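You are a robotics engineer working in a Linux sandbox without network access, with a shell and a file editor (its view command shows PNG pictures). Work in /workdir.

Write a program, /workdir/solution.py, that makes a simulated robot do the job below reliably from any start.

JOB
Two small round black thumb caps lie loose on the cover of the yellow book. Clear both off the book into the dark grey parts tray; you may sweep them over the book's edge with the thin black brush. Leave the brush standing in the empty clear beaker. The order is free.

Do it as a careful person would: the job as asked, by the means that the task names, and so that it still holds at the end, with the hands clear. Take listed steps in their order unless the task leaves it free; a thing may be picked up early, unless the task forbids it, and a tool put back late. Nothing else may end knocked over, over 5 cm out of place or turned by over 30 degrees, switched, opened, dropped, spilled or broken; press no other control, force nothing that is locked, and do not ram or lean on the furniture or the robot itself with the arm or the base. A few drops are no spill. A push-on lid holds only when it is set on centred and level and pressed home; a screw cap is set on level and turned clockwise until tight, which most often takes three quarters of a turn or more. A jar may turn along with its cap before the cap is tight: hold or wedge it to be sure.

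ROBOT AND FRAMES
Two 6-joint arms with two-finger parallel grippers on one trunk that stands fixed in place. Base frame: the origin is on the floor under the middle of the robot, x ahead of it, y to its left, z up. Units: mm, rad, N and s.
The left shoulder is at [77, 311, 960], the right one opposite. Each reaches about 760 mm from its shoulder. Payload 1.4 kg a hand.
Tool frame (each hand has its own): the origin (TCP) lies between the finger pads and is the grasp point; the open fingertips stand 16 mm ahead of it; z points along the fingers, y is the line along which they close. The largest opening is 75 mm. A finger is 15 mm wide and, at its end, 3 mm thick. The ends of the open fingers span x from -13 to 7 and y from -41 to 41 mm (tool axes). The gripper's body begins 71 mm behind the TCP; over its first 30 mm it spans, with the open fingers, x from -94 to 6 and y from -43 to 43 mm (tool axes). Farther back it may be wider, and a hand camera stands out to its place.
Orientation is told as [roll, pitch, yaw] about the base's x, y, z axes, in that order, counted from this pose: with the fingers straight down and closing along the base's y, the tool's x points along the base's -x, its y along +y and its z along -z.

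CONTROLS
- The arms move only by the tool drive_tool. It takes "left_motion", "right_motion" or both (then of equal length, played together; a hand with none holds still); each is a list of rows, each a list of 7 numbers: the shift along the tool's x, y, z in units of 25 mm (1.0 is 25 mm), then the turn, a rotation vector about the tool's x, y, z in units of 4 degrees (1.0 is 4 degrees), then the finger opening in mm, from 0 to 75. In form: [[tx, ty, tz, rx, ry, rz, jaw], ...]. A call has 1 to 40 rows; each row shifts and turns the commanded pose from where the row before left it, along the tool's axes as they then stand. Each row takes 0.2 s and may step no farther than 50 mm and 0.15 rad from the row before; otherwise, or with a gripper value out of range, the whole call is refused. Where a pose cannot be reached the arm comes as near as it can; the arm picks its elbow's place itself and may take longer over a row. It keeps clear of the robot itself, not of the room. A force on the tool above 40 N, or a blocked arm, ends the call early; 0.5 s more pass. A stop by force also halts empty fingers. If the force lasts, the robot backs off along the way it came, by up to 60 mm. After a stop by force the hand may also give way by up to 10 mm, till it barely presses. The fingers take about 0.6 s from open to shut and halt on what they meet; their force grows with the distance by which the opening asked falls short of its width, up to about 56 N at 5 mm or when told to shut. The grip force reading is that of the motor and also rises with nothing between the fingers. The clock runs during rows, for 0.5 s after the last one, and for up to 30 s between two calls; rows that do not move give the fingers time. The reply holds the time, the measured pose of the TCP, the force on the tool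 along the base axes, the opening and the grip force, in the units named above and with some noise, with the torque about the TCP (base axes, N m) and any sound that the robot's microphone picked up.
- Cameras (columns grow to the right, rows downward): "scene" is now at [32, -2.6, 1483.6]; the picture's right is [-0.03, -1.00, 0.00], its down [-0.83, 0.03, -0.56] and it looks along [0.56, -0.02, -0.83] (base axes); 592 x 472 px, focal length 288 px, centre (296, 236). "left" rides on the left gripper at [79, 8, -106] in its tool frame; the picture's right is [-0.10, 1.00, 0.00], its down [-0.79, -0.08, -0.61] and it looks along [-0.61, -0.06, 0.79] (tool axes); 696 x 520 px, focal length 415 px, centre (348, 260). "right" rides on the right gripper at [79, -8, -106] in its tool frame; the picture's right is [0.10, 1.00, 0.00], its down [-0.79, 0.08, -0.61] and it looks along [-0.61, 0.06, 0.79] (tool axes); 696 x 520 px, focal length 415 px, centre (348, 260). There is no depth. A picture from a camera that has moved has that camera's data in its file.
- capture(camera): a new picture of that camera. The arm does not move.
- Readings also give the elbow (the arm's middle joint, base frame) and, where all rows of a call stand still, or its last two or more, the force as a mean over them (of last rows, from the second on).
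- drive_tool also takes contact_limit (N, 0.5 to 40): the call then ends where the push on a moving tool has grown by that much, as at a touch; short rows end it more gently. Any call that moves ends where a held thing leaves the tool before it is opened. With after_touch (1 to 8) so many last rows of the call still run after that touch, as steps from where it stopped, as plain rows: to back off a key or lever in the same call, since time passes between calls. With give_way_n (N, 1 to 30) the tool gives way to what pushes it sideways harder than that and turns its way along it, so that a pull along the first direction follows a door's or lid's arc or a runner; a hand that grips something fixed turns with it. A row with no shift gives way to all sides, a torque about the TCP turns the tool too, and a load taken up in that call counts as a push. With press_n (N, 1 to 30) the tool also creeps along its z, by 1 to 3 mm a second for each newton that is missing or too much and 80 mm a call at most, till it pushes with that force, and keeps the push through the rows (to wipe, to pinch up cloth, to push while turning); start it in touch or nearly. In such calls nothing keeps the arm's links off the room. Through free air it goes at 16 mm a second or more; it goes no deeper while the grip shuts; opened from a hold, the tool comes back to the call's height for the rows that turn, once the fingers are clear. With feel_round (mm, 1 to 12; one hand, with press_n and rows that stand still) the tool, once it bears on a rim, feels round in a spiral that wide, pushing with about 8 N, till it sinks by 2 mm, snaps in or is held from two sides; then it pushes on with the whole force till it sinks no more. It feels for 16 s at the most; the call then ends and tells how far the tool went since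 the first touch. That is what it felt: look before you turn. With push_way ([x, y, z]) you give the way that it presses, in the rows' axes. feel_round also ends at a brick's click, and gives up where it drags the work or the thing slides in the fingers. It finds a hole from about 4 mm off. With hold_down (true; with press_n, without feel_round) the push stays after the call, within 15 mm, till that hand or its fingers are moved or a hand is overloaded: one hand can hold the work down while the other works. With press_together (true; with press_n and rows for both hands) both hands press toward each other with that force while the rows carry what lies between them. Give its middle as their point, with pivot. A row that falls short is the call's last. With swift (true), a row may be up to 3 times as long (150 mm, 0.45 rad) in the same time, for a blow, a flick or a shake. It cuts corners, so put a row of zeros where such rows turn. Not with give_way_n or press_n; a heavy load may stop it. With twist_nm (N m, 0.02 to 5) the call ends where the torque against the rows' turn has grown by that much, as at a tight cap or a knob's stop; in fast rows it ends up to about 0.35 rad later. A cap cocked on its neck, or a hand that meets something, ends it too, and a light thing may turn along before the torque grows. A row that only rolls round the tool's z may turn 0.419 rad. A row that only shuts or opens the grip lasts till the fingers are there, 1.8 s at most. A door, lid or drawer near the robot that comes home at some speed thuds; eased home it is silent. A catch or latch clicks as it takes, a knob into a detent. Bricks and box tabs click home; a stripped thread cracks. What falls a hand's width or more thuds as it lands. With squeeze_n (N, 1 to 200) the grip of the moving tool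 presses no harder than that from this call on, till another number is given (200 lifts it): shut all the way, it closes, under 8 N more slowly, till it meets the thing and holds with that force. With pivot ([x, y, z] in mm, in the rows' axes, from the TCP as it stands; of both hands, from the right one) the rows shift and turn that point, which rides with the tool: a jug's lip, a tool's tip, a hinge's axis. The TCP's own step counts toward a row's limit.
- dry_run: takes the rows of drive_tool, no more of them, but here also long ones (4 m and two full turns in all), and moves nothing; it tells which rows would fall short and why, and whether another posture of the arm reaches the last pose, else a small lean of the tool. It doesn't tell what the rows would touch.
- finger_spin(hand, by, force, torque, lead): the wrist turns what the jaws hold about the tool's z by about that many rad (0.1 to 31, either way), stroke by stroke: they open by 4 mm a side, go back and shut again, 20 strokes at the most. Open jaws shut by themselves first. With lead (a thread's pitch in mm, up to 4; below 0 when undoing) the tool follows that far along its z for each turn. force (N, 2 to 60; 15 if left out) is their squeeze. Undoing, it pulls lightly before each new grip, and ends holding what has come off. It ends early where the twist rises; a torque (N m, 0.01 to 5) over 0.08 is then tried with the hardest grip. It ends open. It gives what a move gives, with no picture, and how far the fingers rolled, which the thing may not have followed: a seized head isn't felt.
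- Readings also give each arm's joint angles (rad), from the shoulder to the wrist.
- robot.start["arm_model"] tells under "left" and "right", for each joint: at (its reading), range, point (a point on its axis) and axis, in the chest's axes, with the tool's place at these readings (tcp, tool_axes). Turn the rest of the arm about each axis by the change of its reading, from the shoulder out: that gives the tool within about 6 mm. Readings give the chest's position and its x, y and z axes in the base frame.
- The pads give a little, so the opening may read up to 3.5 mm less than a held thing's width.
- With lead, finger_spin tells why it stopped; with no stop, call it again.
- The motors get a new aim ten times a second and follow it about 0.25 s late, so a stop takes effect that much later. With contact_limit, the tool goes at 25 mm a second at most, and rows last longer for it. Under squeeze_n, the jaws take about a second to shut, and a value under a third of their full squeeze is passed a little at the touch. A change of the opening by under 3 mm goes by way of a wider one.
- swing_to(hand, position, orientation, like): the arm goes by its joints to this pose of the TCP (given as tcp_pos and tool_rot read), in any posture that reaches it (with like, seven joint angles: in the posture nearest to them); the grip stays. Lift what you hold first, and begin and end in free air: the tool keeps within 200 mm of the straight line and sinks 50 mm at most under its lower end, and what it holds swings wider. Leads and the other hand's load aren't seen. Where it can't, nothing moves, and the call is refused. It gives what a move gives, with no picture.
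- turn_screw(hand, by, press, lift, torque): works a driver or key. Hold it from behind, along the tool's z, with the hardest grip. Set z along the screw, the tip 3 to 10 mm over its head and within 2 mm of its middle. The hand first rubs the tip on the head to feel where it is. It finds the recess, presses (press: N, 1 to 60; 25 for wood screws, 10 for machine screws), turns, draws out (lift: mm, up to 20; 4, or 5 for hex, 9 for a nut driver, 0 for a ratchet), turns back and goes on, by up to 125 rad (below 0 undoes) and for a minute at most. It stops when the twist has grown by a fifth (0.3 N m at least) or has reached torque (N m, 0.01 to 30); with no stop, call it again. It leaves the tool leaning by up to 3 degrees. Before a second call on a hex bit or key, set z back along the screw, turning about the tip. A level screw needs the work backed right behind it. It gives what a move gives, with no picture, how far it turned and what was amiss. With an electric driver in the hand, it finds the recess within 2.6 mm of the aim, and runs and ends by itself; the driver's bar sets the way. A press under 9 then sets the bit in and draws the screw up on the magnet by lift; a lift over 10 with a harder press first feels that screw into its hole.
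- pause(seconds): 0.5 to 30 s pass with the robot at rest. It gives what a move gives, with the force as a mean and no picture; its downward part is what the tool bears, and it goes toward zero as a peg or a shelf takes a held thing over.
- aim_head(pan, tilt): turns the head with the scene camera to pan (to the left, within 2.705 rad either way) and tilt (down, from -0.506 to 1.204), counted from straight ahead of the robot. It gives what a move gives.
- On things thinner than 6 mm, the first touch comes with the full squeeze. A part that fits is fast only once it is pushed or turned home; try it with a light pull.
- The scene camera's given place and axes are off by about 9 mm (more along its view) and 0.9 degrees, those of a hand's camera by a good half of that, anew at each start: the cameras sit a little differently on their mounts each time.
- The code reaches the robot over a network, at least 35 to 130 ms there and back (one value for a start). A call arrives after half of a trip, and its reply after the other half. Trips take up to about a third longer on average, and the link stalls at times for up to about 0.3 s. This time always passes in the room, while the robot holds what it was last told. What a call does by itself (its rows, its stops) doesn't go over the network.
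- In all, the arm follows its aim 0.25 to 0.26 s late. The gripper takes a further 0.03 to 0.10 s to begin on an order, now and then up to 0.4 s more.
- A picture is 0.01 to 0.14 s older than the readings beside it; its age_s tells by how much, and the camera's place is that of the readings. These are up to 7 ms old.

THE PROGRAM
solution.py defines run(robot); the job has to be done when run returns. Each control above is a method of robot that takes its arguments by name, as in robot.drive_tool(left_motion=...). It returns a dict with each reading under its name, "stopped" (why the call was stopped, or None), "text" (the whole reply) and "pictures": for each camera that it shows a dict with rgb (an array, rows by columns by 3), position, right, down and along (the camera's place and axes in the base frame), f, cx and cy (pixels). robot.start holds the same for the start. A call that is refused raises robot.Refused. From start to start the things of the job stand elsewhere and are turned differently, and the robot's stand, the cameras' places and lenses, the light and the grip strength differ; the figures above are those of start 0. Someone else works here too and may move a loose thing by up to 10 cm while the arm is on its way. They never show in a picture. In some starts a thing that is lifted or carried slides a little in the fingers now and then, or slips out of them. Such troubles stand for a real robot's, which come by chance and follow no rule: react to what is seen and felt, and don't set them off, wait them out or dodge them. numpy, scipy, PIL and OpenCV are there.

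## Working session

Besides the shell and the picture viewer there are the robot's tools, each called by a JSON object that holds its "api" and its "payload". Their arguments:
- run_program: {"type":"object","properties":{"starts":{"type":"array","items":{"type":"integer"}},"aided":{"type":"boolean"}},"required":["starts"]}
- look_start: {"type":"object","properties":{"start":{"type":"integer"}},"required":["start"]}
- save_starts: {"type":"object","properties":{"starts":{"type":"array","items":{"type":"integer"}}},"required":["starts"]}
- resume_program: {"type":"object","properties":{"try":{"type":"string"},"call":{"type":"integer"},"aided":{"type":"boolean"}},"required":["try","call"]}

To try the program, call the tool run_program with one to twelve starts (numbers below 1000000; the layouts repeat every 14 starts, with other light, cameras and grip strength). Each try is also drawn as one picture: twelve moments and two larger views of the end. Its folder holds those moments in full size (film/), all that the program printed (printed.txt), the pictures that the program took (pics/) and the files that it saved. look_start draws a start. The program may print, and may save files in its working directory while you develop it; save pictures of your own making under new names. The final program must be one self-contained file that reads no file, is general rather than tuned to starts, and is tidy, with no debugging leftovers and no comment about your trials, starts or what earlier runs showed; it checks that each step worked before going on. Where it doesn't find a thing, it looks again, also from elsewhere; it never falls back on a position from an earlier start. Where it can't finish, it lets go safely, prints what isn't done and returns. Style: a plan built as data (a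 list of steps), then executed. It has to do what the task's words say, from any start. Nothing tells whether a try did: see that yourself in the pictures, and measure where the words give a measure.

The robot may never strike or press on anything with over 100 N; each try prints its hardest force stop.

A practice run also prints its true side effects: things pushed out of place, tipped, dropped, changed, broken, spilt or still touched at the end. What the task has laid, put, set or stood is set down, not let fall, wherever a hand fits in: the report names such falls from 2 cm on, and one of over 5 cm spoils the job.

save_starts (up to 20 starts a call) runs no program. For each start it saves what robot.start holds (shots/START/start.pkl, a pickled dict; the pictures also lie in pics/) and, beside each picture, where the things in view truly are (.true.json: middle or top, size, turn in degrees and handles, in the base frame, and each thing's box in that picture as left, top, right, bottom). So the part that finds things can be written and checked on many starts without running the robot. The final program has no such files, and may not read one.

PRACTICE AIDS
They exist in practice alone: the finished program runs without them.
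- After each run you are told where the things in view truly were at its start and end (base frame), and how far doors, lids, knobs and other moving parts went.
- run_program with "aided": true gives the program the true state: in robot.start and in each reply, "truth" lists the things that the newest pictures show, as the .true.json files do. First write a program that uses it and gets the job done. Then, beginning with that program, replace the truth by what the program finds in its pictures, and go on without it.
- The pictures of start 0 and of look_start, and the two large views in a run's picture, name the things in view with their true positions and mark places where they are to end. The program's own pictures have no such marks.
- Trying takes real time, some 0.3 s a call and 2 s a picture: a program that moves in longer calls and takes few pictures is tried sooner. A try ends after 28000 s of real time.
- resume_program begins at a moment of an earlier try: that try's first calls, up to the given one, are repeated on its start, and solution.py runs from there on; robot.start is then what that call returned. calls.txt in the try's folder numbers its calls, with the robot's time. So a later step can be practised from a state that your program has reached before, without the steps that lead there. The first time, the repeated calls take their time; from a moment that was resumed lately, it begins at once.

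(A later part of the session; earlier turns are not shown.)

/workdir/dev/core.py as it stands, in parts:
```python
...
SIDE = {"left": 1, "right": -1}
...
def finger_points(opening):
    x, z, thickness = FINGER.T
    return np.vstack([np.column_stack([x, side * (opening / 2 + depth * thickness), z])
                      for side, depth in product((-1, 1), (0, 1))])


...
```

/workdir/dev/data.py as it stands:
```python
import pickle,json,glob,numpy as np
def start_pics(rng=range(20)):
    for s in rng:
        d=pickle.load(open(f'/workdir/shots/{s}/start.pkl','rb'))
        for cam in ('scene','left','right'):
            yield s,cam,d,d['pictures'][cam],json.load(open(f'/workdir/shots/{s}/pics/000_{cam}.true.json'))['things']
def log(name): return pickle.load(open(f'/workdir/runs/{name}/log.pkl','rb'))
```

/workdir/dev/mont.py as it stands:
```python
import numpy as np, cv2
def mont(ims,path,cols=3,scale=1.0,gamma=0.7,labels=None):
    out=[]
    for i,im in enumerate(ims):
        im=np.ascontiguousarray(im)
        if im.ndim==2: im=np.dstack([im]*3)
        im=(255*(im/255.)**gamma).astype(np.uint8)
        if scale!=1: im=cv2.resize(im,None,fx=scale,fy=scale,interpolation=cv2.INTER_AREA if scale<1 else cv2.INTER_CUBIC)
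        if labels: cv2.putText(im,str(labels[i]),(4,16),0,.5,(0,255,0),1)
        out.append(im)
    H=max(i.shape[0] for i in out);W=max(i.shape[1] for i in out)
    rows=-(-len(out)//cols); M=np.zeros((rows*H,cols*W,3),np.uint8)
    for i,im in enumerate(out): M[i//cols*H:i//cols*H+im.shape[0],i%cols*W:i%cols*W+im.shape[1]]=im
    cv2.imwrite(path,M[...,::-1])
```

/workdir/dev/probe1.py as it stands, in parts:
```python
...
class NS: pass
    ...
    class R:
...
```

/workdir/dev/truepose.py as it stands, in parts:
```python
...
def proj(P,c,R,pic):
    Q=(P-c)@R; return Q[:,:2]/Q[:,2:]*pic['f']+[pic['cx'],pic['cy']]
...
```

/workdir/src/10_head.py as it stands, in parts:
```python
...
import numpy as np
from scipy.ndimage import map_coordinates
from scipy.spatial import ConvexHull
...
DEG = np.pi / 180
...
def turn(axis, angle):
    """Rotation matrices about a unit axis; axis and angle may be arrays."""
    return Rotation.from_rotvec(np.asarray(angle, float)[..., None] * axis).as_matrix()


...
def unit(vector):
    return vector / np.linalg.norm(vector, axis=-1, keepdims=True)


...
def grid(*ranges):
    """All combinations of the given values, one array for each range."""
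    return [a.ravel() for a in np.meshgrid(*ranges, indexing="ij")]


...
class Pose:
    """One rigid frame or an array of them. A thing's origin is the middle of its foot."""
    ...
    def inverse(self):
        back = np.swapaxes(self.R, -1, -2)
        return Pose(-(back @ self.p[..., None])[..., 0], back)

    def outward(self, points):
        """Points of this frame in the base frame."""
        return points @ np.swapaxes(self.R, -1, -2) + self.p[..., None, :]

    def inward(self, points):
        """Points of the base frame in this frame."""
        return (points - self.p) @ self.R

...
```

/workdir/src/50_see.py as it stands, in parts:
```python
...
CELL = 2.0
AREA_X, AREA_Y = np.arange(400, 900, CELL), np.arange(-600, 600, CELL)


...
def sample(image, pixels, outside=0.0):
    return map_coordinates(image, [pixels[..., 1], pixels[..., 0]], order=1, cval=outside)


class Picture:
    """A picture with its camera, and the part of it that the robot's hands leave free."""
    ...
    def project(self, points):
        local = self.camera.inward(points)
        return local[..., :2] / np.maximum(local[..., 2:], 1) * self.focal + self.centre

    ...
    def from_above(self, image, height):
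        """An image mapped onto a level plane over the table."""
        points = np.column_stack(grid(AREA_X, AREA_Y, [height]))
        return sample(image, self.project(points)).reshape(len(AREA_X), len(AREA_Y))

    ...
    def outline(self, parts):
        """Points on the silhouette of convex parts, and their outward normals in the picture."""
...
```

View /workdir/pics/m.png

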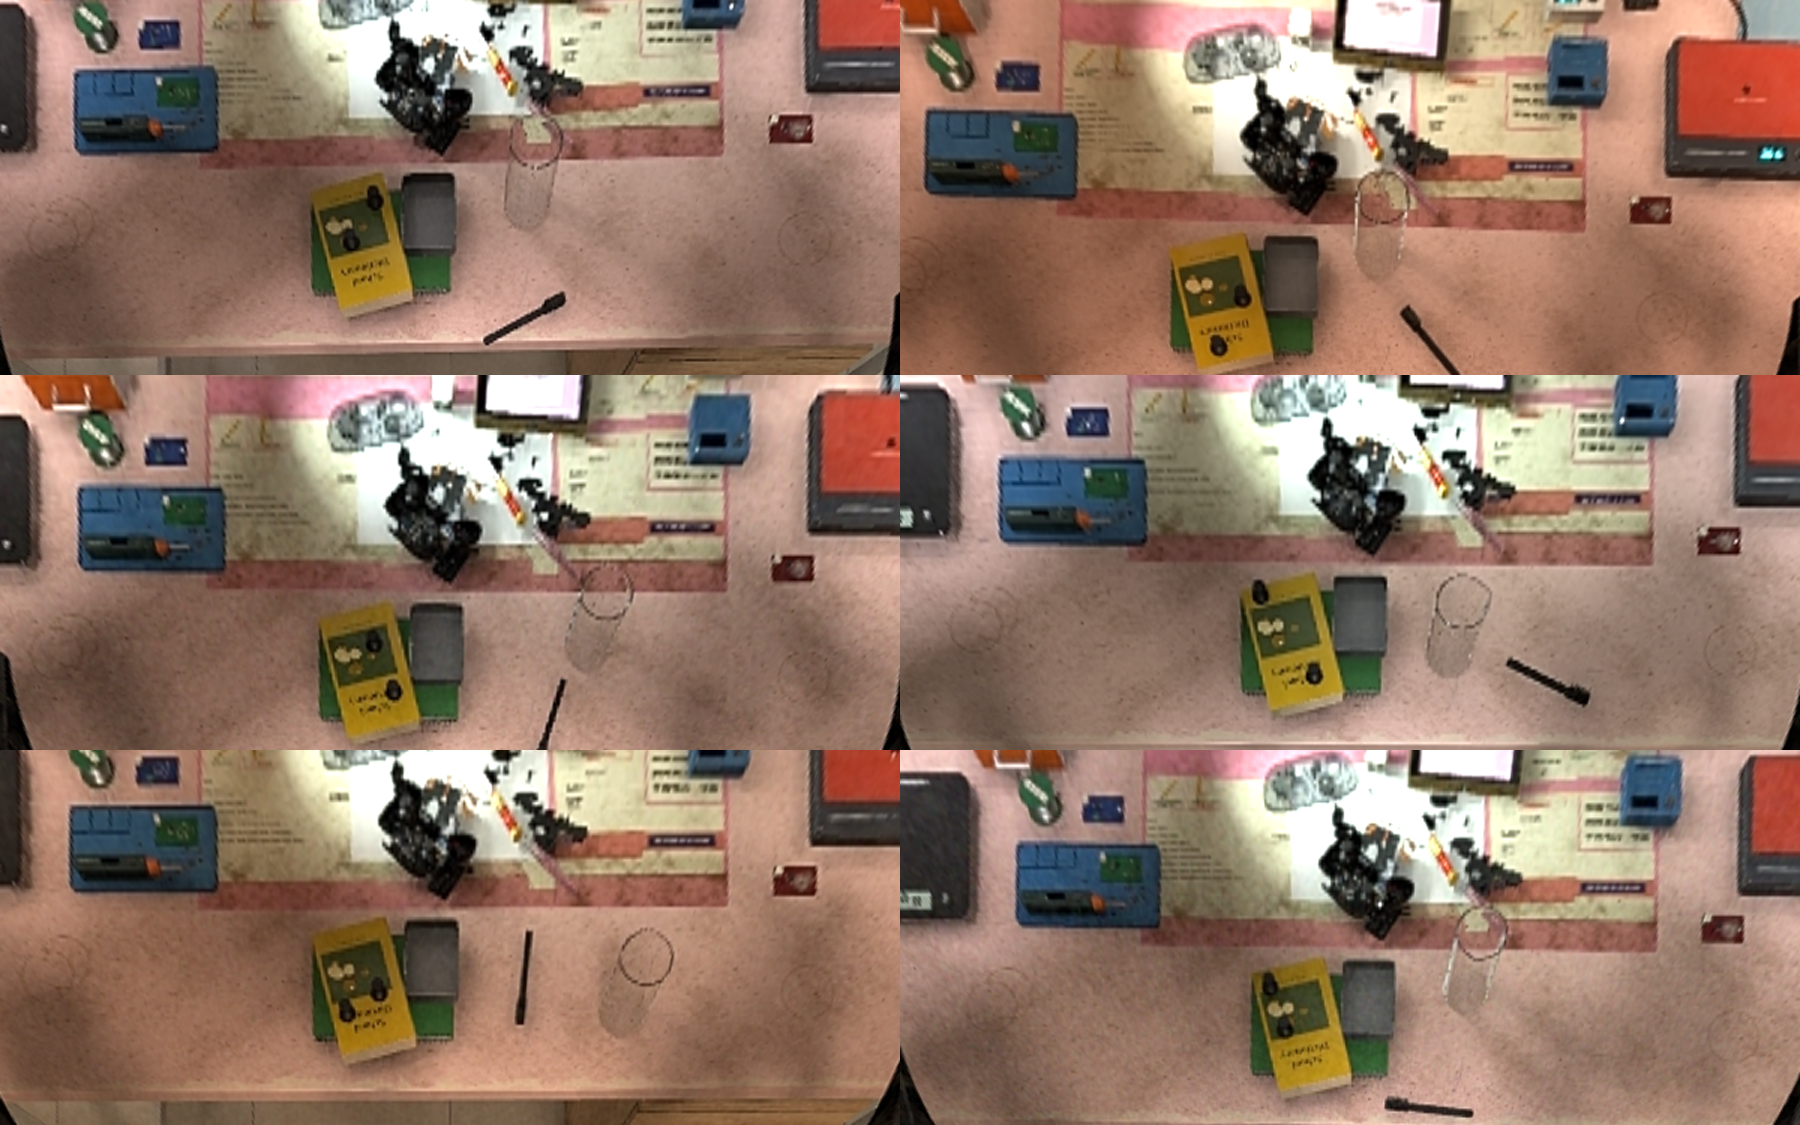

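```bash
cd /workdir && python3 - <<'EOF'
s=open('src/50_see.py').read()
s=s.rstrip('\n')+'''

    def candidates(self, image, height, outside, band, yaws=(0,), count=1, where=True):
        """The best places for a flat template, given by the distance outside it."""
        plane = self.from_above(image * self.free, height)
        span = np.arange(-140, 141, CELL)
        offsets = np.column_stack(grid(span, span, [0]))
        scores = []
        for yaw in yaws:
            distance = outside(Pose(np.zeros(3), turn(Z, yaw)), offsets).reshape(len(span), -1)
            inner, outer = distance <= 0, (distance > 0) & (distance < band)
            scores.append(cv2.filter2D(plane, -1, inner / inner.sum() - outer / outer.sum(),
                                       borderType=cv2.BORDER_CONSTANT).ravel())
        score, best_yaw = np.max(scores, axis=0) * where, np.argmax(scores, axis=0)
        for _ in range(count):
            best = np.argmax(score)
            if score[best] > 0:
                yield Pose(AREA[best] + height * Z, turn(Z, yaws[best_yaw[best]])), score[best]
            score[np.linalg.norm(AREA - AREA[best], axis=1) < 15] = 0

    def nearby(self, shape, pose, reach):
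        """The pose, shifted across the view to where a dark shape stands out best."""
        points, normals = self.outline([pose.outward(part) for part in shape])
        pixels = self.project(points[::3])
        scale = self.focal / self.camera.inward(pose.p)[2]
        shifts = np.column_stack(grid(*2 * [np.linspace(-reach, reach, 51)]))
        probes = pixels + scale * shifts[:, None]
        inner, outer = (sample(self.value, probes + side * normals[::3]) for side in (-3, 3))
        contrast = np.clip((outer - inner) / (outer + inner + 0.1), -0.25, 0.25)
        best = np.argmax((contrast * sample(self.free, probes)).sum(axis=1))
        return pose + self.camera.R[:, :2] @ shifts[best]

    def fit(self, shape, pose, image=None, edge=STEP_EDGE, doubt=DOUBT):
        """Pull a shape onto the edges of an image; also give the share of its outline found."""
        image = self.value if image is None else image
        change, fitted = np.zeros(6), pose
        for span in (8, 6, 4, 3, 3):
            points, normals = self.outline([fitted.outward(part) for part in shape])
            pixels = self.project(points)
            offsets = np.arange(-span - 4, span + 4.1, 0.5)
            probes = pixels[:, None] + offsets[:, None] * normals[:, None]
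            profile = sample(image, probes)
            response = correlate1d(profile, edge) / (profile.mean(axis=1, keepdims=True) + 0.1)
            peaks = (response == maximum_filter1d(response, 5)) & (np.abs(offsets) <= span)
            merit = peaks * np.clip(response - 0.08, 0, 0.3) / (1 + (offsets / span) ** 2)
            miss = offsets[np.argmax(merit, axis=1)]
            found = (merit.max(axis=1) > 0) & (sample(self.free, probes).min(axis=1) > 0.5)
            slant = -np.sum(normals * (pixels - self.centre), axis=1)
            pull = (np.column_stack([self.focal * normals, slant]) @ self.camera.R.T
                    / self.camera.inward(points)[:, 2:])
            slope = np.hstack([pull, np.cross(points - fitted.p, pull)])
            weighted = slope.T * (0.3 * found / (1 + (3 * miss / span) ** 2) ** 2)
            change += np.linalg.solve(weighted @ slope + np.diag(doubt ** -2),
                                      weighted @ miss - change / doubt ** 2)
            fitted = Pose(pose.p + change[:3], turn(change[3:], 1) @ pose.R)
        return fitted, np.mean(found & (np.abs(miss) <= 1.5))


'''
s=s.replace('''AREA_X, AREA_Y = np.arange(400, 900, CELL), np.arange(-600, 600, CELL)
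''','''AREA_X, AREA_Y = np.arange(360, 880, CELL), np.arange(-560, 560, CELL)
AREA = np.column_stack(grid(AREA_X, AREA_Y, [0.0]))
STEP_EDGE = np.array([-1, -1, -1, -1, 0, 1, 1, 1, 1]) / 4
LINE_EDGE = np.array([1, 1, 1, 0, 0, -1, -1.3, -1.4, -1.3, -1, 0, 0, 1, 1, 1]) / 6
DOUBT = np.array([30, 30, 6, 2 * DEG, 2 * DEG, 20 * DEG])   # of a resting thing's place and turn
''').replace('''        points = np.column_stack(grid(AREA_X, AREA_Y, [height]))
        return sample(image, self.project(points)).reshape(len(AREA_X), len(AREA_Y))''','''        return sample(image, self.project(AREA + height * Z)).reshape(len(AREA_X), -1)''')
open('src/50_see.py','w').write(s)
EOF
sed -i 's/^from scipy.ndimage import map_coordinates/from scipy.ndimage import correlate1d, map_coordinates, maximum_filter1d/' src/10_head.py; ./mk
cat > dev/viz.py <<'EOF'
import numpy as np,cv2
from mont import mont
def overlay(P,items,scale=1,crop=None,gamma=.7):
    im=(np.clip(P.rgb/2,0,1)**gamma*255).astype(np.uint8)
    im=cv2.resize(im,None,fx=scale,fy=scale,interpolation=cv2.INTER_CUBIC)
    for shape,pose,col in items:
        try: pts,n=P.outline([pose.outward(p) for p in shape])
        except Exception: continue
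        for u in (P.project(pts)+.5)*scale-.5:
            if abs(u).max()<1e4: cv2.circle(im,(int(round(u[0])),int(round(u[1]))),0 if scale<2 else 1,col,-1)
    if crop is not None:
        c,r=crop; c=(np.array(c)*scale).astype(int); r=(np.array(r)*np.ones(2)*scale).astype(int)
        m=int(r.max()); im=cv2.copyMakeBorder(im,m,m,m,m,0); c=np.clip(c,0,np.array(im.shape[1::-1])-2*m)+m
        im=im[c[1]-r[1]:c[1]+r[1],c[0]-r[0]:c[0]+r[0]]
    return np.ascontiguousarray(im[::-1,::-1]) if P.rgb.shape[0]==520 else im
EOF
cat > dev/t_fing.py <<'EOF'
from data import *; from core import *; from viz import *
np.set_printoptions(precision=1,suppress=True,linewidth=200)
ims=[]
for s,c,d,pic,t in start_pics(range(3)):
    if c=='scene': continue
    P=Picture(pic); R=Rotation.from_euler('xyz',d[c+'_tool_rot']).as_matrix()@turn(Y,np.pi); T=Pose(np.array(d[c+'_tcp_pos']),R)
    print(T.inward(P.camera.p))
    F=finger_points(d[c+'_width']); n=len(F)//2
    shape=[f[m(f[:,2])] for f in (F[:n],F[n:]) for m in (lambda z:z>=-10,lambda z:(z<=-10))]
    ims.append(overlay(P,[(shape,T,(0,255,0))],2.5,((348,290),(340,130))))
mont(ims[:4],'pics/m.png',1,1,1)
EOF
./py dev/t_fing.py
```

```text
[  78.3    8.3 -106. ]
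[  79.1   -7.3 -106.7]
[  80.3    6.9 -105.9]
[  79.7   -7.9 -106.3]
[  79.5    8.4 -105.7]
[  79.9   -7.3 -106.3]
```

View /workdir/pics/m.png

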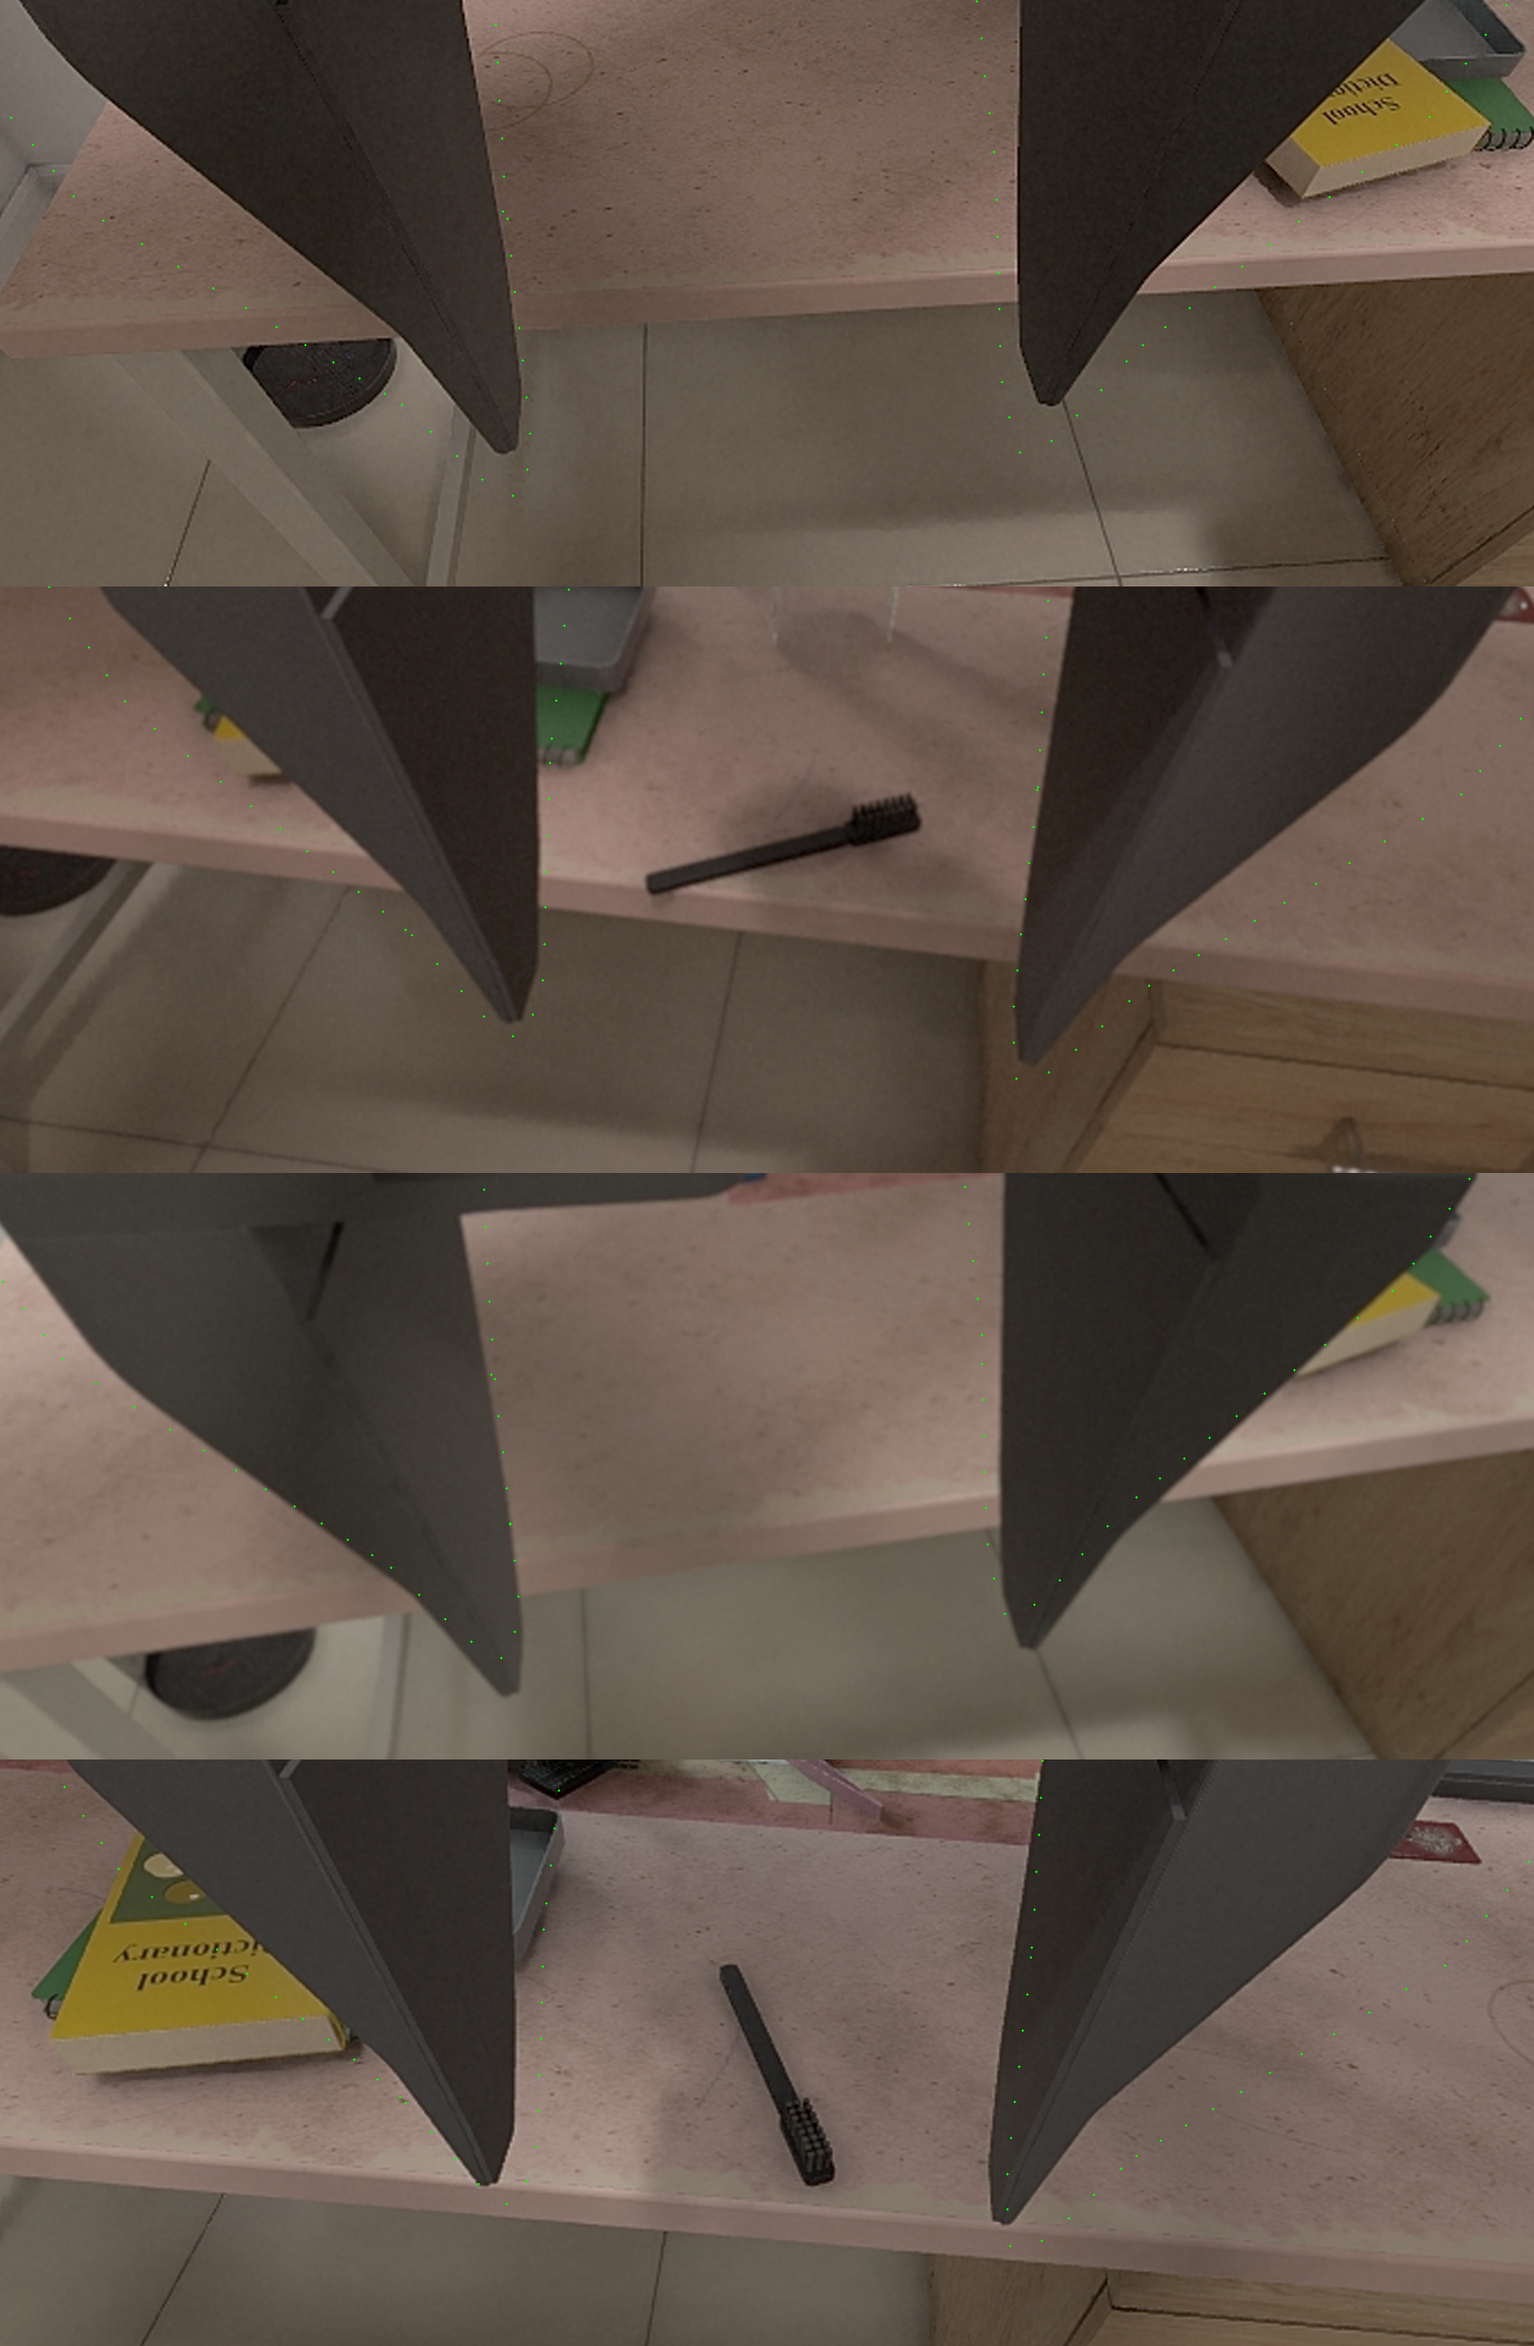

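```bash
cd /workdir && cat > dev/t_fing2.py <<'EOF'
from data import *; from core import *; from viz import *
from scipy.optimize import least_squares
from scipy.sparse import lil_matrix
np.set_printoptions(precision=2,suppress=True,linewidth=200)
D=[]
for s,c,d,pic,t in start_pics():
    if c=='scene': continue
    P=Picture(pic); R=Rotation.from_euler('xyz',d[c+'_tool_rot']).as_matrix()@turn(Y,np.pi); T=Pose(np.array(d[c+'_tcp_pos']),R)
    P.camera=T.inverse()@P.camera; D.append((P,d[c+'_width'],c))
for c in SIDE:
    print(c,np.mean([P.camera.p for P,w,k in D if k==c],0),np.std([P.camera.p for P,w,k in D if k==c],0), Rotation.from_matrix([P.camera.R for P,w,k in D if k==c]).as_euler('xyz',degrees=True).std(0))
def poly(q,w,side):
    xa,ta,xb,zc,tc,td,xf,xc=q
    V=np.array([(7,td,-28),(xc,tc,zc),(xa,ta,16),(xa,0,16),(xb,0,16),(xf,0,-20)],float); V[:,1]=side*(V[:,1]+w/2); return V
def px(P,q,w,x):
    R=turn(x[3:]*DEG,1)
    return [P.project((poly(q,w,s)-P.camera.p)@R.T+P.camera.p+x[:3]) for s in (-1,1)]
def samples(U):
    out=[];n=[];k=[]
    for j,(u,s) in enumerate(zip(U,(-1,1))):
        for i,m in enumerate((14,14,3,6,20)):
            t=(np.arange(m)+.5)/m; d=unit(u[i+1]-u[i]); out.append(u[i]+np.outer(t,u[i+1]-u[i])); n.append(np.tile(-s*np.array([d[1],-d[0]]),(m,1))); k+=[j*6+i]*m
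    return np.vstack(out),np.vstack(n),np.array(k)
q=np.array([5,2,-5,-6,8,20,-39,7.]); X6=np.zeros((len(D),6))
for i,(P,w,c) in enumerate(D):
    best=[]
    for x in np.column_stack(grid(*3*[np.arange(-8,9,2.)])):
        u,n,k=samples(px(P,q,w,np.r_[x,0,0,0])); o,a=sample(P.value,u+5*n),sample(P.value,u-5*n); best.append((np.clip((o-a)/(o+a+.1),-.2,.2).sum(),tuple(x)))
    X6[i,:3]=max(best)[1]
for span in (10,6,4,3):
    E=[]
    for i,(P,w,c) in enumerate(D):
        u,n,k=samples(px(P,q,w,X6[i])); off=np.arange(-span-2,span+2.1,.25)
        r=correlate1d(sample(P.value,u[:,None]+off[:,None]*n[:,None]),np.r_[-np.ones(6),0,np.ones(6)]/6); r[:,abs(off)>span]=0
        E.append((u+off[r.argmax(1)][:,None]*n,k,r.max(1)>.06))
    def f(v):
        out=[]
        for i,(P,w,c) in enumerate(D):
            x=v[8+6*i:14+6*i]; U=np.vstack(px(P,v[:8],w,x)); e,k,ok=E[i]; d=unit(U[k+1]-U[k]); r=e-U[k]
            out+=[(r[:,0]*d[:,1]-r[:,1]*d[:,0])*ok,x/[3,3,3,.4,.4,.4]*.5]
        return np.concatenate(out)
    m=len(E[0][1])+6; Sp=lil_matrix((m*len(D),8+6*len(D))); Sp[:,:8]=1
    for i in range(len(D)): Sp[i*m:i*m+m,8+6*i:14+6*i]=1
    s=least_squares(f,np.r_[q,X6.ravel()],jac_sparsity=Sp,loss='soft_l1',max_nfev=25,x_scale='jac')
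    q=s.x[:8];X6=s.x[8:].reshape(-1,6); print(q,np.median(abs(s.fun)),X6[::2].mean(0),X6[1::2].mean(0),X6.std(0))
print(np.median(s.fun.reshape(len(D),m),0)[:57])
print(X6[:10])
EOF
time ./py dev/t_fing2.py
```

```text
left [  79.51    7.89 -105.79] [0.74 0.62 0.52] [0.04 0.06 0.05]
right [  79.58   -7.64 -106.01] [1.06 0.33 1.04] [0.06 0.07 0.07]
[  0.9    2.96 -12.08 -14.86   5.42   8.43 -37.13   4.71] 0.25897784823692693 [ 6.14  0.58 -1.82  0.48 -0.15  0.11] [ 5.64 -1.23 -1.53 -0.49 -0.55 -0.02] [4.01 3.35 5.31 0.71 1.45 0.57]
[  2.89   2.79  -9.74 -13.89   5.97  10.07 -35.51   5.47] 0.16466853245605031 [ 4.19  0.28 -1.76  0.35 -0.02  0.1 ] [ 3.53 -1.36 -1.87 -0.46 -0.3  -0.09] [4.22 2.96 4.8  0.57 0.82 0.37]
[  3.32   2.78  -9.18 -13.8    6.1   10.56 -35.05   5.72] 0.17588794273493047 [ 3.57  0.26 -1.88  0.35  0.09  0.09] [ 2.32 -0.77 -1.37 -0.36 -0.13 -0.  ] [5.12 2.1  4.74 0.49 0.45 0.3 ]
[  3.32   2.78  -9.16 -13.81   6.11  10.57 -35.03   5.72] 0.20227766507538902 [ 3.5   0.33 -1.92  0.37  0.12  0.11] [ 2.3  -0.79 -1.26 -0.38 -0.15 -0.  ] [5.19 2.11 4.81 0.52 0.45 0.31]
[ 0.01 -0.01  0.01  0.    0.    0.    0.    0.    0.    0.01 -0.    0.    0.    0.03  0.15 -0.01 -0.01 -0.01  0.   -0.    0.    0.    0.    0.   -0.   -0.01  0.01  0.01  0.29  0.3  -0.77  0.03  0.01
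  0.03  0.15  0.02 -0.28 -0.74 -0.49 -0.27 -0.22  0.02  0.25  0.29  0.52  0.51  0.49  0.28  0.25  0.14  0.01 -0.01 -0.24 -0.26 -0.48 -0.45 -0.52]
[[  1.76   1.27 -10.11   0.89  -0.08   0.05]
 [  1.45  -0.85  -3.39  -0.25   0.17  -0.41]
 [  6.59   0.52  -0.36   0.66   0.85   0.04]
 [  1.32   2.56  -2.85   0.09  -0.15  -0.56]
 [ -1.96  -2.67   4.61   0.7   -0.55   0.02]
 [  3.28  -1.35   1.81  -0.65  -0.38   0.13]
 [  0.46   0.31  -4.81   0.38   0.23   0.82]
 [ -3.13  -3.43   3.79  -0.48   0.28  -0.07]
 [  6.68   0.79  -4.41   0.15   0.17  -0.19]
 [  3.61  -3.52  -5.59   0.03  -0.02   0.01]]
real	0m10.863s
user	0m10.667s
sys	0m0.329s
```

```bash
cd /workdir && python3 - <<'EOF'
s=open('dev/t_fing2.py').read()
s=s.replace("jac_sparsity=Sp,loss='soft_l1',max_nfev=25,x_scale='jac')","jac=lambda v:approx_derivative(f,v,sparsity=Sp,method='2-point',abs_step=1e-4).toarray(),loss='cauchy',max_nfev=15)")
s=s.replace("from scipy.sparse","from scipy.optimize._numdiff import approx_derivative\nfrom scipy.sparse")
s=s.replace("print(np.median(s.fun.reshape(len(D),m),0)[:57])","""for j in (0,1): print(np.median(s.fun.reshape(len(D),m)[j::2],0)[:114].reshape(2,-1))
ims=[]
for i in (0,1,2,3):
    P,w,c=D[i]; im=cv2.resize((np.clip(P.rgb/2,0,1)**.7*255).astype(np.uint8),None,fx=2,fy=2)
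    for u in px(P,q,w,X6[i]): cv2.polylines(im,[np.round(((u+.5)*2-.5)*16).astype(np.int32)],False,(0,255,0),1,cv2.LINE_AA,4)
    ims.append(im[::-1,::-1][250:800,250:1150])
mont(ims,'pics/m.png',2,1,1)""")
open('dev/t_fing2.py','w').write(s)
EOF
time ./py dev/t_fing2.py
```

```text
left [  79.51    7.89 -105.79] [0.74 0.62 0.52] [0.04 0.06 0.05]
right [  79.58   -7.64 -106.01] [1.06 0.33 1.04] [0.06 0.07 0.07]
[  6.42   2.51  -7.96  -9.17   7.23  14.96 -32.56   6.49] 0.2889041420263067 [-0.17 -0.59 -4.37  0.02  0.72 -0.03] [-1.33 -0.19 -4.44 -0.06  0.61  0.11] [4.9  2.93 4.01 0.29 0.64 0.29]
[  3.41   2.75  -9.5  -13.84   6.04  10.56 -34.95   5.8 ] 0.14751601673942166 [ 3.65  0.45 -1.86  0.39  0.02  0.14] [ 2.36 -0.81 -1.26 -0.38 -0.19 -0.02] [5.29 2.06 4.74 0.53 0.43 0.31]
[  3.4    2.76  -9.19 -13.8    6.1   10.61 -34.96   5.77] 0.1500840484332946 [ 3.5   0.32 -1.89  0.37  0.09  0.1 ] [ 2.26 -0.81 -1.27 -0.39 -0.15 -0.01] [5.21 2.11 4.8  0.52 0.45 0.31]
[  3.37   2.76  -9.16 -13.8    6.11  10.59 -34.99   5.74] 0.19668806294199537 [ 3.5   0.36 -1.89  0.38  0.1   0.12] [ 2.25 -0.85 -1.27 -0.39 -0.14 -0.02] [5.21 2.12 4.8  0.53 0.45 0.32]
[[ 0.    0.    0.01  0.    0.    0.    0.    0.01  0.01  0.01  0.    0.01  0.01  0.01  0.02 -0.01 -0.12 -0.02 -0.02 -0.   -0.    0.    0.01  0.01  0.01  0.03  0.04  0.23  0.44  0.31 -0.77  0.01
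   0.2   0.13  0.22  0.21 -0.49 -0.94 -0.72 -0.47 -0.22  0.02  0.05  0.27  0.5   0.51  0.5   0.27  0.25  0.24  0.11  0.   -0.02 -0.02 -0.25 -0.26 -0.28]
 [ 0.    0.01  0.    0.01  0.01  0.01  0.01  0.01  0.01  0.01  0.01  0.01  0.01 -0.01 -0.01  0.01  0.    0.    0.01  0.01  0.    0.    0.01  0.    0.01  0.01  0.01  0.02 -0.15 -0.16  0.94 -0.05
  -0.04 -0.04 -0.21 -0.    0.29  0.7   0.46  0.24  0.01 -0.04 -0.26 -0.49 -0.53 -0.54 -0.48 -0.29 -0.23 -0.12  0.    0.03  0.23  0.29  0.49  0.55  0.74]]
[[ 0.01  0.    0.   -0.   -0.    0.    0.   -0.01 -0.02 -0.01 -0.01 -0.01 -0.01  0.23  0.22 -0.01  0.   -0.01 -0.01 -0.01 -0.   -0.01 -0.01 -0.01 -0.   -0.02 -0.01 -0.22  0.11  0.22 -0.95  0.03
  -0.    0.01 -0.01 -0.01 -0.27 -0.71 -0.46 -0.21  0.01  0.14  0.27  0.5   0.53  0.51  0.5   0.48  0.25  0.12 -0.01 -0.23 -0.26 -0.27 -0.52 -0.53 -0.73]
 [-0.   -0.01  0.    0.    0.   -0.01 -0.   -0.    0.01 -0.    0.01 -0.    0.   -0.02 -0.01  0.02  0.02  0.    0.    0.   -0.01 -0.   -0.01 -0.01 -0.03 -0.01 -0.22 -0.22 -0.4  -0.3   0.75 -0.01
   0.02 -0.01 -0.01  0.01  0.52  0.94  0.59  0.46  0.44  0.01 -0.05 -0.29 -0.51 -0.54 -0.48 -0.5  -0.27 -0.24 -0.13 -0.03 -0.02  0.    0.03  0.13  0.28]]
[[  1.74   1.33 -10.09   0.91  -0.09   0.06]
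 [  1.42  -0.83  -3.37  -0.24   0.17  -0.41]
 [  6.62   0.49  -0.31   0.65   0.82   0.03]
 [  1.28   2.52  -2.86   0.07  -0.15  -0.57]
 [ -1.94  -2.53   4.69   0.72  -0.6    0.07]
 [  3.28  -1.42   1.83  -0.66  -0.4    0.1 ]
 [  0.44   0.38  -4.77   0.39   0.22   0.85]
 [ -3.17  -3.44   3.79  -0.48   0.29  -0.07]
 [  6.69   0.95  -4.4    0.19   0.15  -0.14]
 [  3.55  -3.55  -5.66   0.02   0.     0.01]]
real	0m20.243s
user	0m28.426s
sys	0m0.592s
```

View /workdir/pics/m.png

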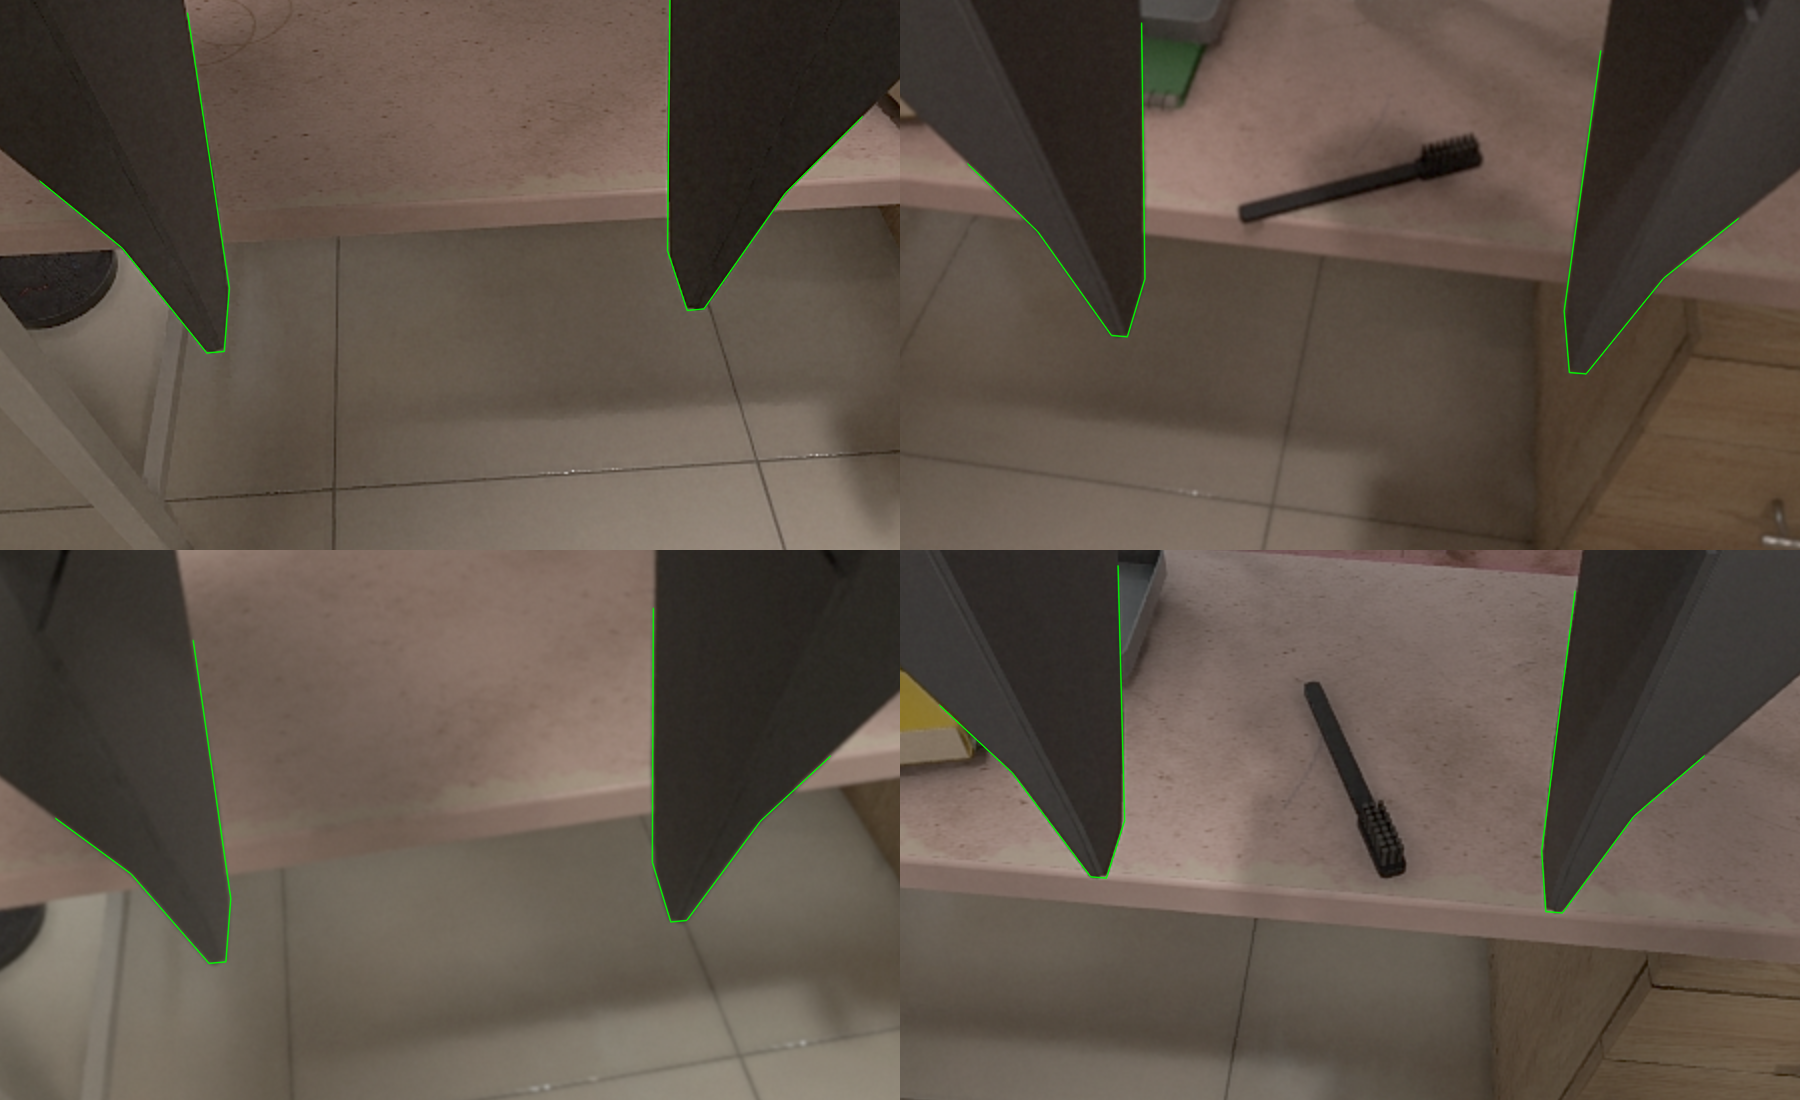

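```bash
cd /workdir && cat > dev/t_fing3.py <<'EOF'
from data import *; from core import *; from viz import *
from scipy.optimize import least_squares
from scipy.optimize._numdiff import approx_derivative
from scipy.sparse import lil_matrix
np.set_printoptions(precision=2,suppress=True,linewidth=200)
D=[];G={}
for s,c,d,pic,t in start_pics():
    if c=='scene': continue
    P=Picture(pic); R=Rotation.from_euler('xyz',d[c+'_tool_rot']).as_matrix()@turn(Y,np.pi); T=Pose(np.array(d[c+'_tcp_pos']),R)
    P.camera=T.inverse()@P.camera; G[s,c]=len(G); D.append((P,d[c+'_width'],G[s,c]))
N=len(G)
for s in (0,2,4):
    for l in log(f'008_start{s}'):
        if l['tag'] in ('park','cap_above','brush_above','tray_after'):
            p,R,w=l['arms'][l['cam']]; P=Picture(l['pic']); P.camera=Pose(p,R).inverse()@P.camera; D.append((P,w,G[s,l['cam']]))
            if s==0: print(l['tag'],l['cam'],w,P.camera.p,D[G[s,l['cam']]][0].camera.p)
def poly(q,w,side):
    xa,ta,xb,zc,tc,td,xf,xc,y0,za,xe=q
    V=np.array([(xc+.5,td,-28),(xc,tc,zc),(xa,ta,za),(xa,y0,za),(xb,y0,za),(xe,y0,8),(xf,y0,-20)],float); V[:,1]=side*(V[:,1]+w/2); return V
def px(P,q,w,x):
    R=turn(x[3:]*DEG,1)
    return [P.project((poly(q,w,s)-P.camera.p)@R.T+P.camera.p+x[:3]) for s in (-1,1)]
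def samples(U):
    out=[];n=[];k=[]
    for j,(u,s) in enumerate(zip(U,(-1,1))):
        for i,m in enumerate((14,14,3,6,6,14)):
            t=(np.arange(m)+.5)/m; d=unit(u[i+1]-u[i]); out.append(u[i]+np.outer(t,u[i+1]-u[i])); n.append(np.tile(-s*np.array([d[1],-d[0]]),(m,1))); k+=[j*7+i]*m
    return np.vstack(out),np.vstack(n),np.array(k)
q=np.array([6.3,2.8,-6.3,-15.4,6.1,10,-31,8,0,14.4,-13]); X6=np.zeros((N,6)); Q=len(q)
for i,(P,w,c) in enumerate(D[:N]):
    best=[]
    for x in np.column_stack(grid(np.arange(-8,9,1.5),np.arange(-8,9,1.5),np.arange(-20,21,4.)))@turn(Y,-.6).T:
        u,n,k=samples(px(P,q,w,np.r_[x,0,0,0])); o,a=sample(P.value,u+5*n),sample(P.value,u-5*n); best.append((np.clip((o-a)/(o+a+.1),-.2,.2).sum(),tuple(x)))
    X6[i,:3]=max(best)[1]
for span in (8,5,3):
    E=[]
    for P,w,g in D:
        u,n,k=samples(px(P,q,w,X6[g])); off=np.arange(-span-2,span+2.1,.25)
        r=correlate1d(sample(P.value,u[:,None]+off[:,None]*n[:,None]),np.r_[-np.ones(6),0,np.ones(6)]/6); r[:,abs(off)>span]=0
        E.append((u+off[r.argmax(1)][:,None]*n,k,r.max(1)>.06))
    def f(v):
        out=[]
        for i,(P,w,g) in enumerate(D):
            x=v[Q+6*g:Q+6+6*g]; U=np.vstack(px(P,v[:Q],w,x)); e,k,ok=E[i]; d=unit(U[k+1]-U[k]); r=e-U[k]; r=(r[:,0]*d[:,1]-r[:,1]*d[:,0])*ok
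            out+=[np.sign(r)*np.sqrt(np.log1p(r*r))*.5,np.r_[x[:3]@P.camera.R/[2,2,6],x[3:]/.4]*(i<N)]
        return np.concatenate(out)
    m=len(E[0][1])+6; Sp=lil_matrix((m*len(D),Q+6*N)); Sp[:,:Q]=1
    for i,(P,w,g) in enumerate(D): Sp[i*m:i*m+m,Q+6*g:Q+6+6*g]=1
    s=least_squares(f,np.r_[q,X6.ravel()],jac=lambda v:approx_derivative(f,v,sparsity=Sp,method='2-point',abs_step=1e-4).toarray(),max_nfev=10)
    q=s.x[:Q];X6=s.x[Q:].reshape(-1,6); print(q,np.median(abs(s.fun)),X6[::2].mean(0),X6[1::2].mean(0),X6.std(0))
C=np.array([X6[i,:3]@D[i][0].camera.R for i in range(N)]); print(C.T.round(1),C.std(0))
print(np.sqrt((s.fun.reshape(len(D),m)[:,:-6]**2).mean(1))*2)
EOF
time ./py dev/t_fing3.py
```

```text
park left 74.9 [  78.9     8.31 -105.41] [  78.3     8.34 -105.96]
park right 74.9 [  79.08   -7.18 -106.23] [  79.09   -7.29 -106.67]
cap_above left 43.9 [  79.7     8.7  -105.75] [  78.3     8.34 -105.96]
cap_above left 43.9 [  79.67    8.49 -105.3 ] [  78.3     8.34 -105.96]
tray_after left 29.5 [  79.52    8.4  -105.42] [  78.3     8.34 -105.96]
cap_above left 47.5 [  79.34    8.93 -105.41] [  78.3     8.34 -105.96]
tray_after left 29.5 [  79.25    8.34 -105.29] [  78.3     8.34 -105.96]
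brush_above right 36.0 [  79.02   -8.28 -106.52] [  79.09   -7.29 -106.67]
[  4.69   3.34  -5.93 -11.98   7.58  13.7  -33.91   5.89   0.53  16.73 -14.93] 0.1399497344227162 [ 1.28 -0.54 -1.01  0.11  0.06 -0.01] [-0.31 -0.08 -0.49 -0.16 -0.07  0.09] [5.46 2.06 4.65 0.32 0.29 0.25]
[  4.46   3.37  -6.2  -11.57   7.55  13.88 -34.34   5.68   0.57  17.23 -15.6 ] 0.12785060742785476 [ 1.41 -0.54 -1.2   0.11  0.06 -0.02] [-0.13 -0.09 -0.8  -0.16 -0.07  0.08] [5.44 2.07 4.66 0.32 0.3  0.25]
[  4.38   3.37  -6.27 -11.45   7.53  13.91 -34.47   5.62   0.56  17.35 -15.79] 0.12476262687768258 [ 1.5  -0.53 -1.33  0.11  0.06 -0.02] [-0.04 -0.1  -0.93 -0.17 -0.07  0.08] [5.44 2.07 4.66 0.32 0.3  0.25]
[[  0.3  -1.1  -1.    3.2  -2.3  -1.   -1.4  -2.5  -1.1  -2.6  -2.1   1.1  -2.9   4.    3.6  -2.4  -1.3   1.8  -1.4   1.9   2.    2.4   0.5   4.4  -3.8  -0.6  -1.   -4.1  -0.6  -2.1  -0.7   0.4
    1.1  -2.1  -1.5  -0.1   0.9  -2.6  -0.9  -0.1]
 [  4.3   2.   -4.2   2.6   0.4  -2.    3.7   1.1  -1.3   1.8  -1.5   0.8  -5.2  -1.   -1.8  -4.2  -2.4  -3.5   0.1   4.9  -5.    3.4  -1.6   3.9  -4.2   1.4   2.8   6.9  -1.9  -4.    0.9   2.
    0.9   1.5   2.7   7.3   2.1  -8.6   4.7  -4.6]
 [ -6.8  -1.7  -2.6  -1.2   7.1   1.2  -2.4   6.5  -6.1  -5.1  -2.8  -2.6  -1.5  -6.   -5.2   4.7  -6.1  -6.8   2.9   1.  -11.   -7.5  -4.9  -6.5  -3.2   9.8   4.9  16.9 -11.7  -3.5  -2.6  -5.6
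    0.3  -1.3  15.    1.9   5.1  -1.5  -6.9  -7.1]] [2.07 3.55 6.22]
[1.05 0.3  0.25 0.33 0.58 0.48 0.32 0.3  0.4  0.58 0.23 0.22 0.24 0.38 0.3  0.32 0.24 0.33 0.29 0.34 0.22 0.35 0.2  0.41 0.32 0.39 0.34 0.4  0.3  0.28 0.27 0.28 0.26 0.23 0.26 0.36 0.23 0.36 0.29
 0.36 0.74 0.44 0.79 0.78 0.65 1.18 0.77 1.39 0.48 0.3  0.63 0.59 0.65 0.67 0.58 0.63 0.56 0.64 0.54 0.55 0.69 0.99 0.62 0.61 0.82 1.14]
real	0m31.498s
user	0m38.386s
sys	0m0.779s
```

```bash
cd /workdir && cat > dev/t_f.py <<'EOF'
from data import *; import truepose as T
from scipy.optimize import least_squares
from scipy.spatial.transform import Rotation as Rot
np.set_printoptions(precision=1,suppress=True,linewidth=200)
for s,c,d,pic,t in start_pics():
    H,W=pic['rgb'].shape[:2]
    th=[x for x in t if 'box' in x and 'size' in x and 'centre' in x and max(x['size'])<150 and min(x['box'])>1 and x['box'][2]<W-2 and x['box'][3]<H-2]
    if len(th)<6: continue
    P=np.array([x['centre'] for x in th]); B=np.array([x['box'] for x in th]); U=(B[:,:2]+B[:,2:])/2
    w=1/(0.5+np.array([max(x['size']) for x in th])/60)
    c0,R=T.cam(pic)
    def f(x):
        p=dict(pic); p['f']=pic['f']*(1+x[6]/100)
        return np.r_[((T.proj(P,c0+R@x[:3],R@Rot.from_rotvec(x[3:6]/57.3).as_matrix(),p)-U)*w[:,None]).ravel(),x[:3]/15]
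    r=least_squares(f,np.zeros(7),loss='soft_l1'); sd=np.sqrt(np.diag(np.linalg.inv(r.jac.T@r.jac)))
    print(s,c,len(th),r.x,'sd f',sd[6].round(1),'rms',np.sqrt((r.fun**2).mean()).round(1))
EOF
./py dev/t_f.py
```

```text
10 scene 6 [ 1.  -2.  -0.1 -0.8 -0.6 -0.  -2.7] sd f 2.6 rms 0.3
10 right 6 [-21.8   2.1  -1.8   0.3   3.   -0.8   3.3] sd f 5.2 rms 4.4
```

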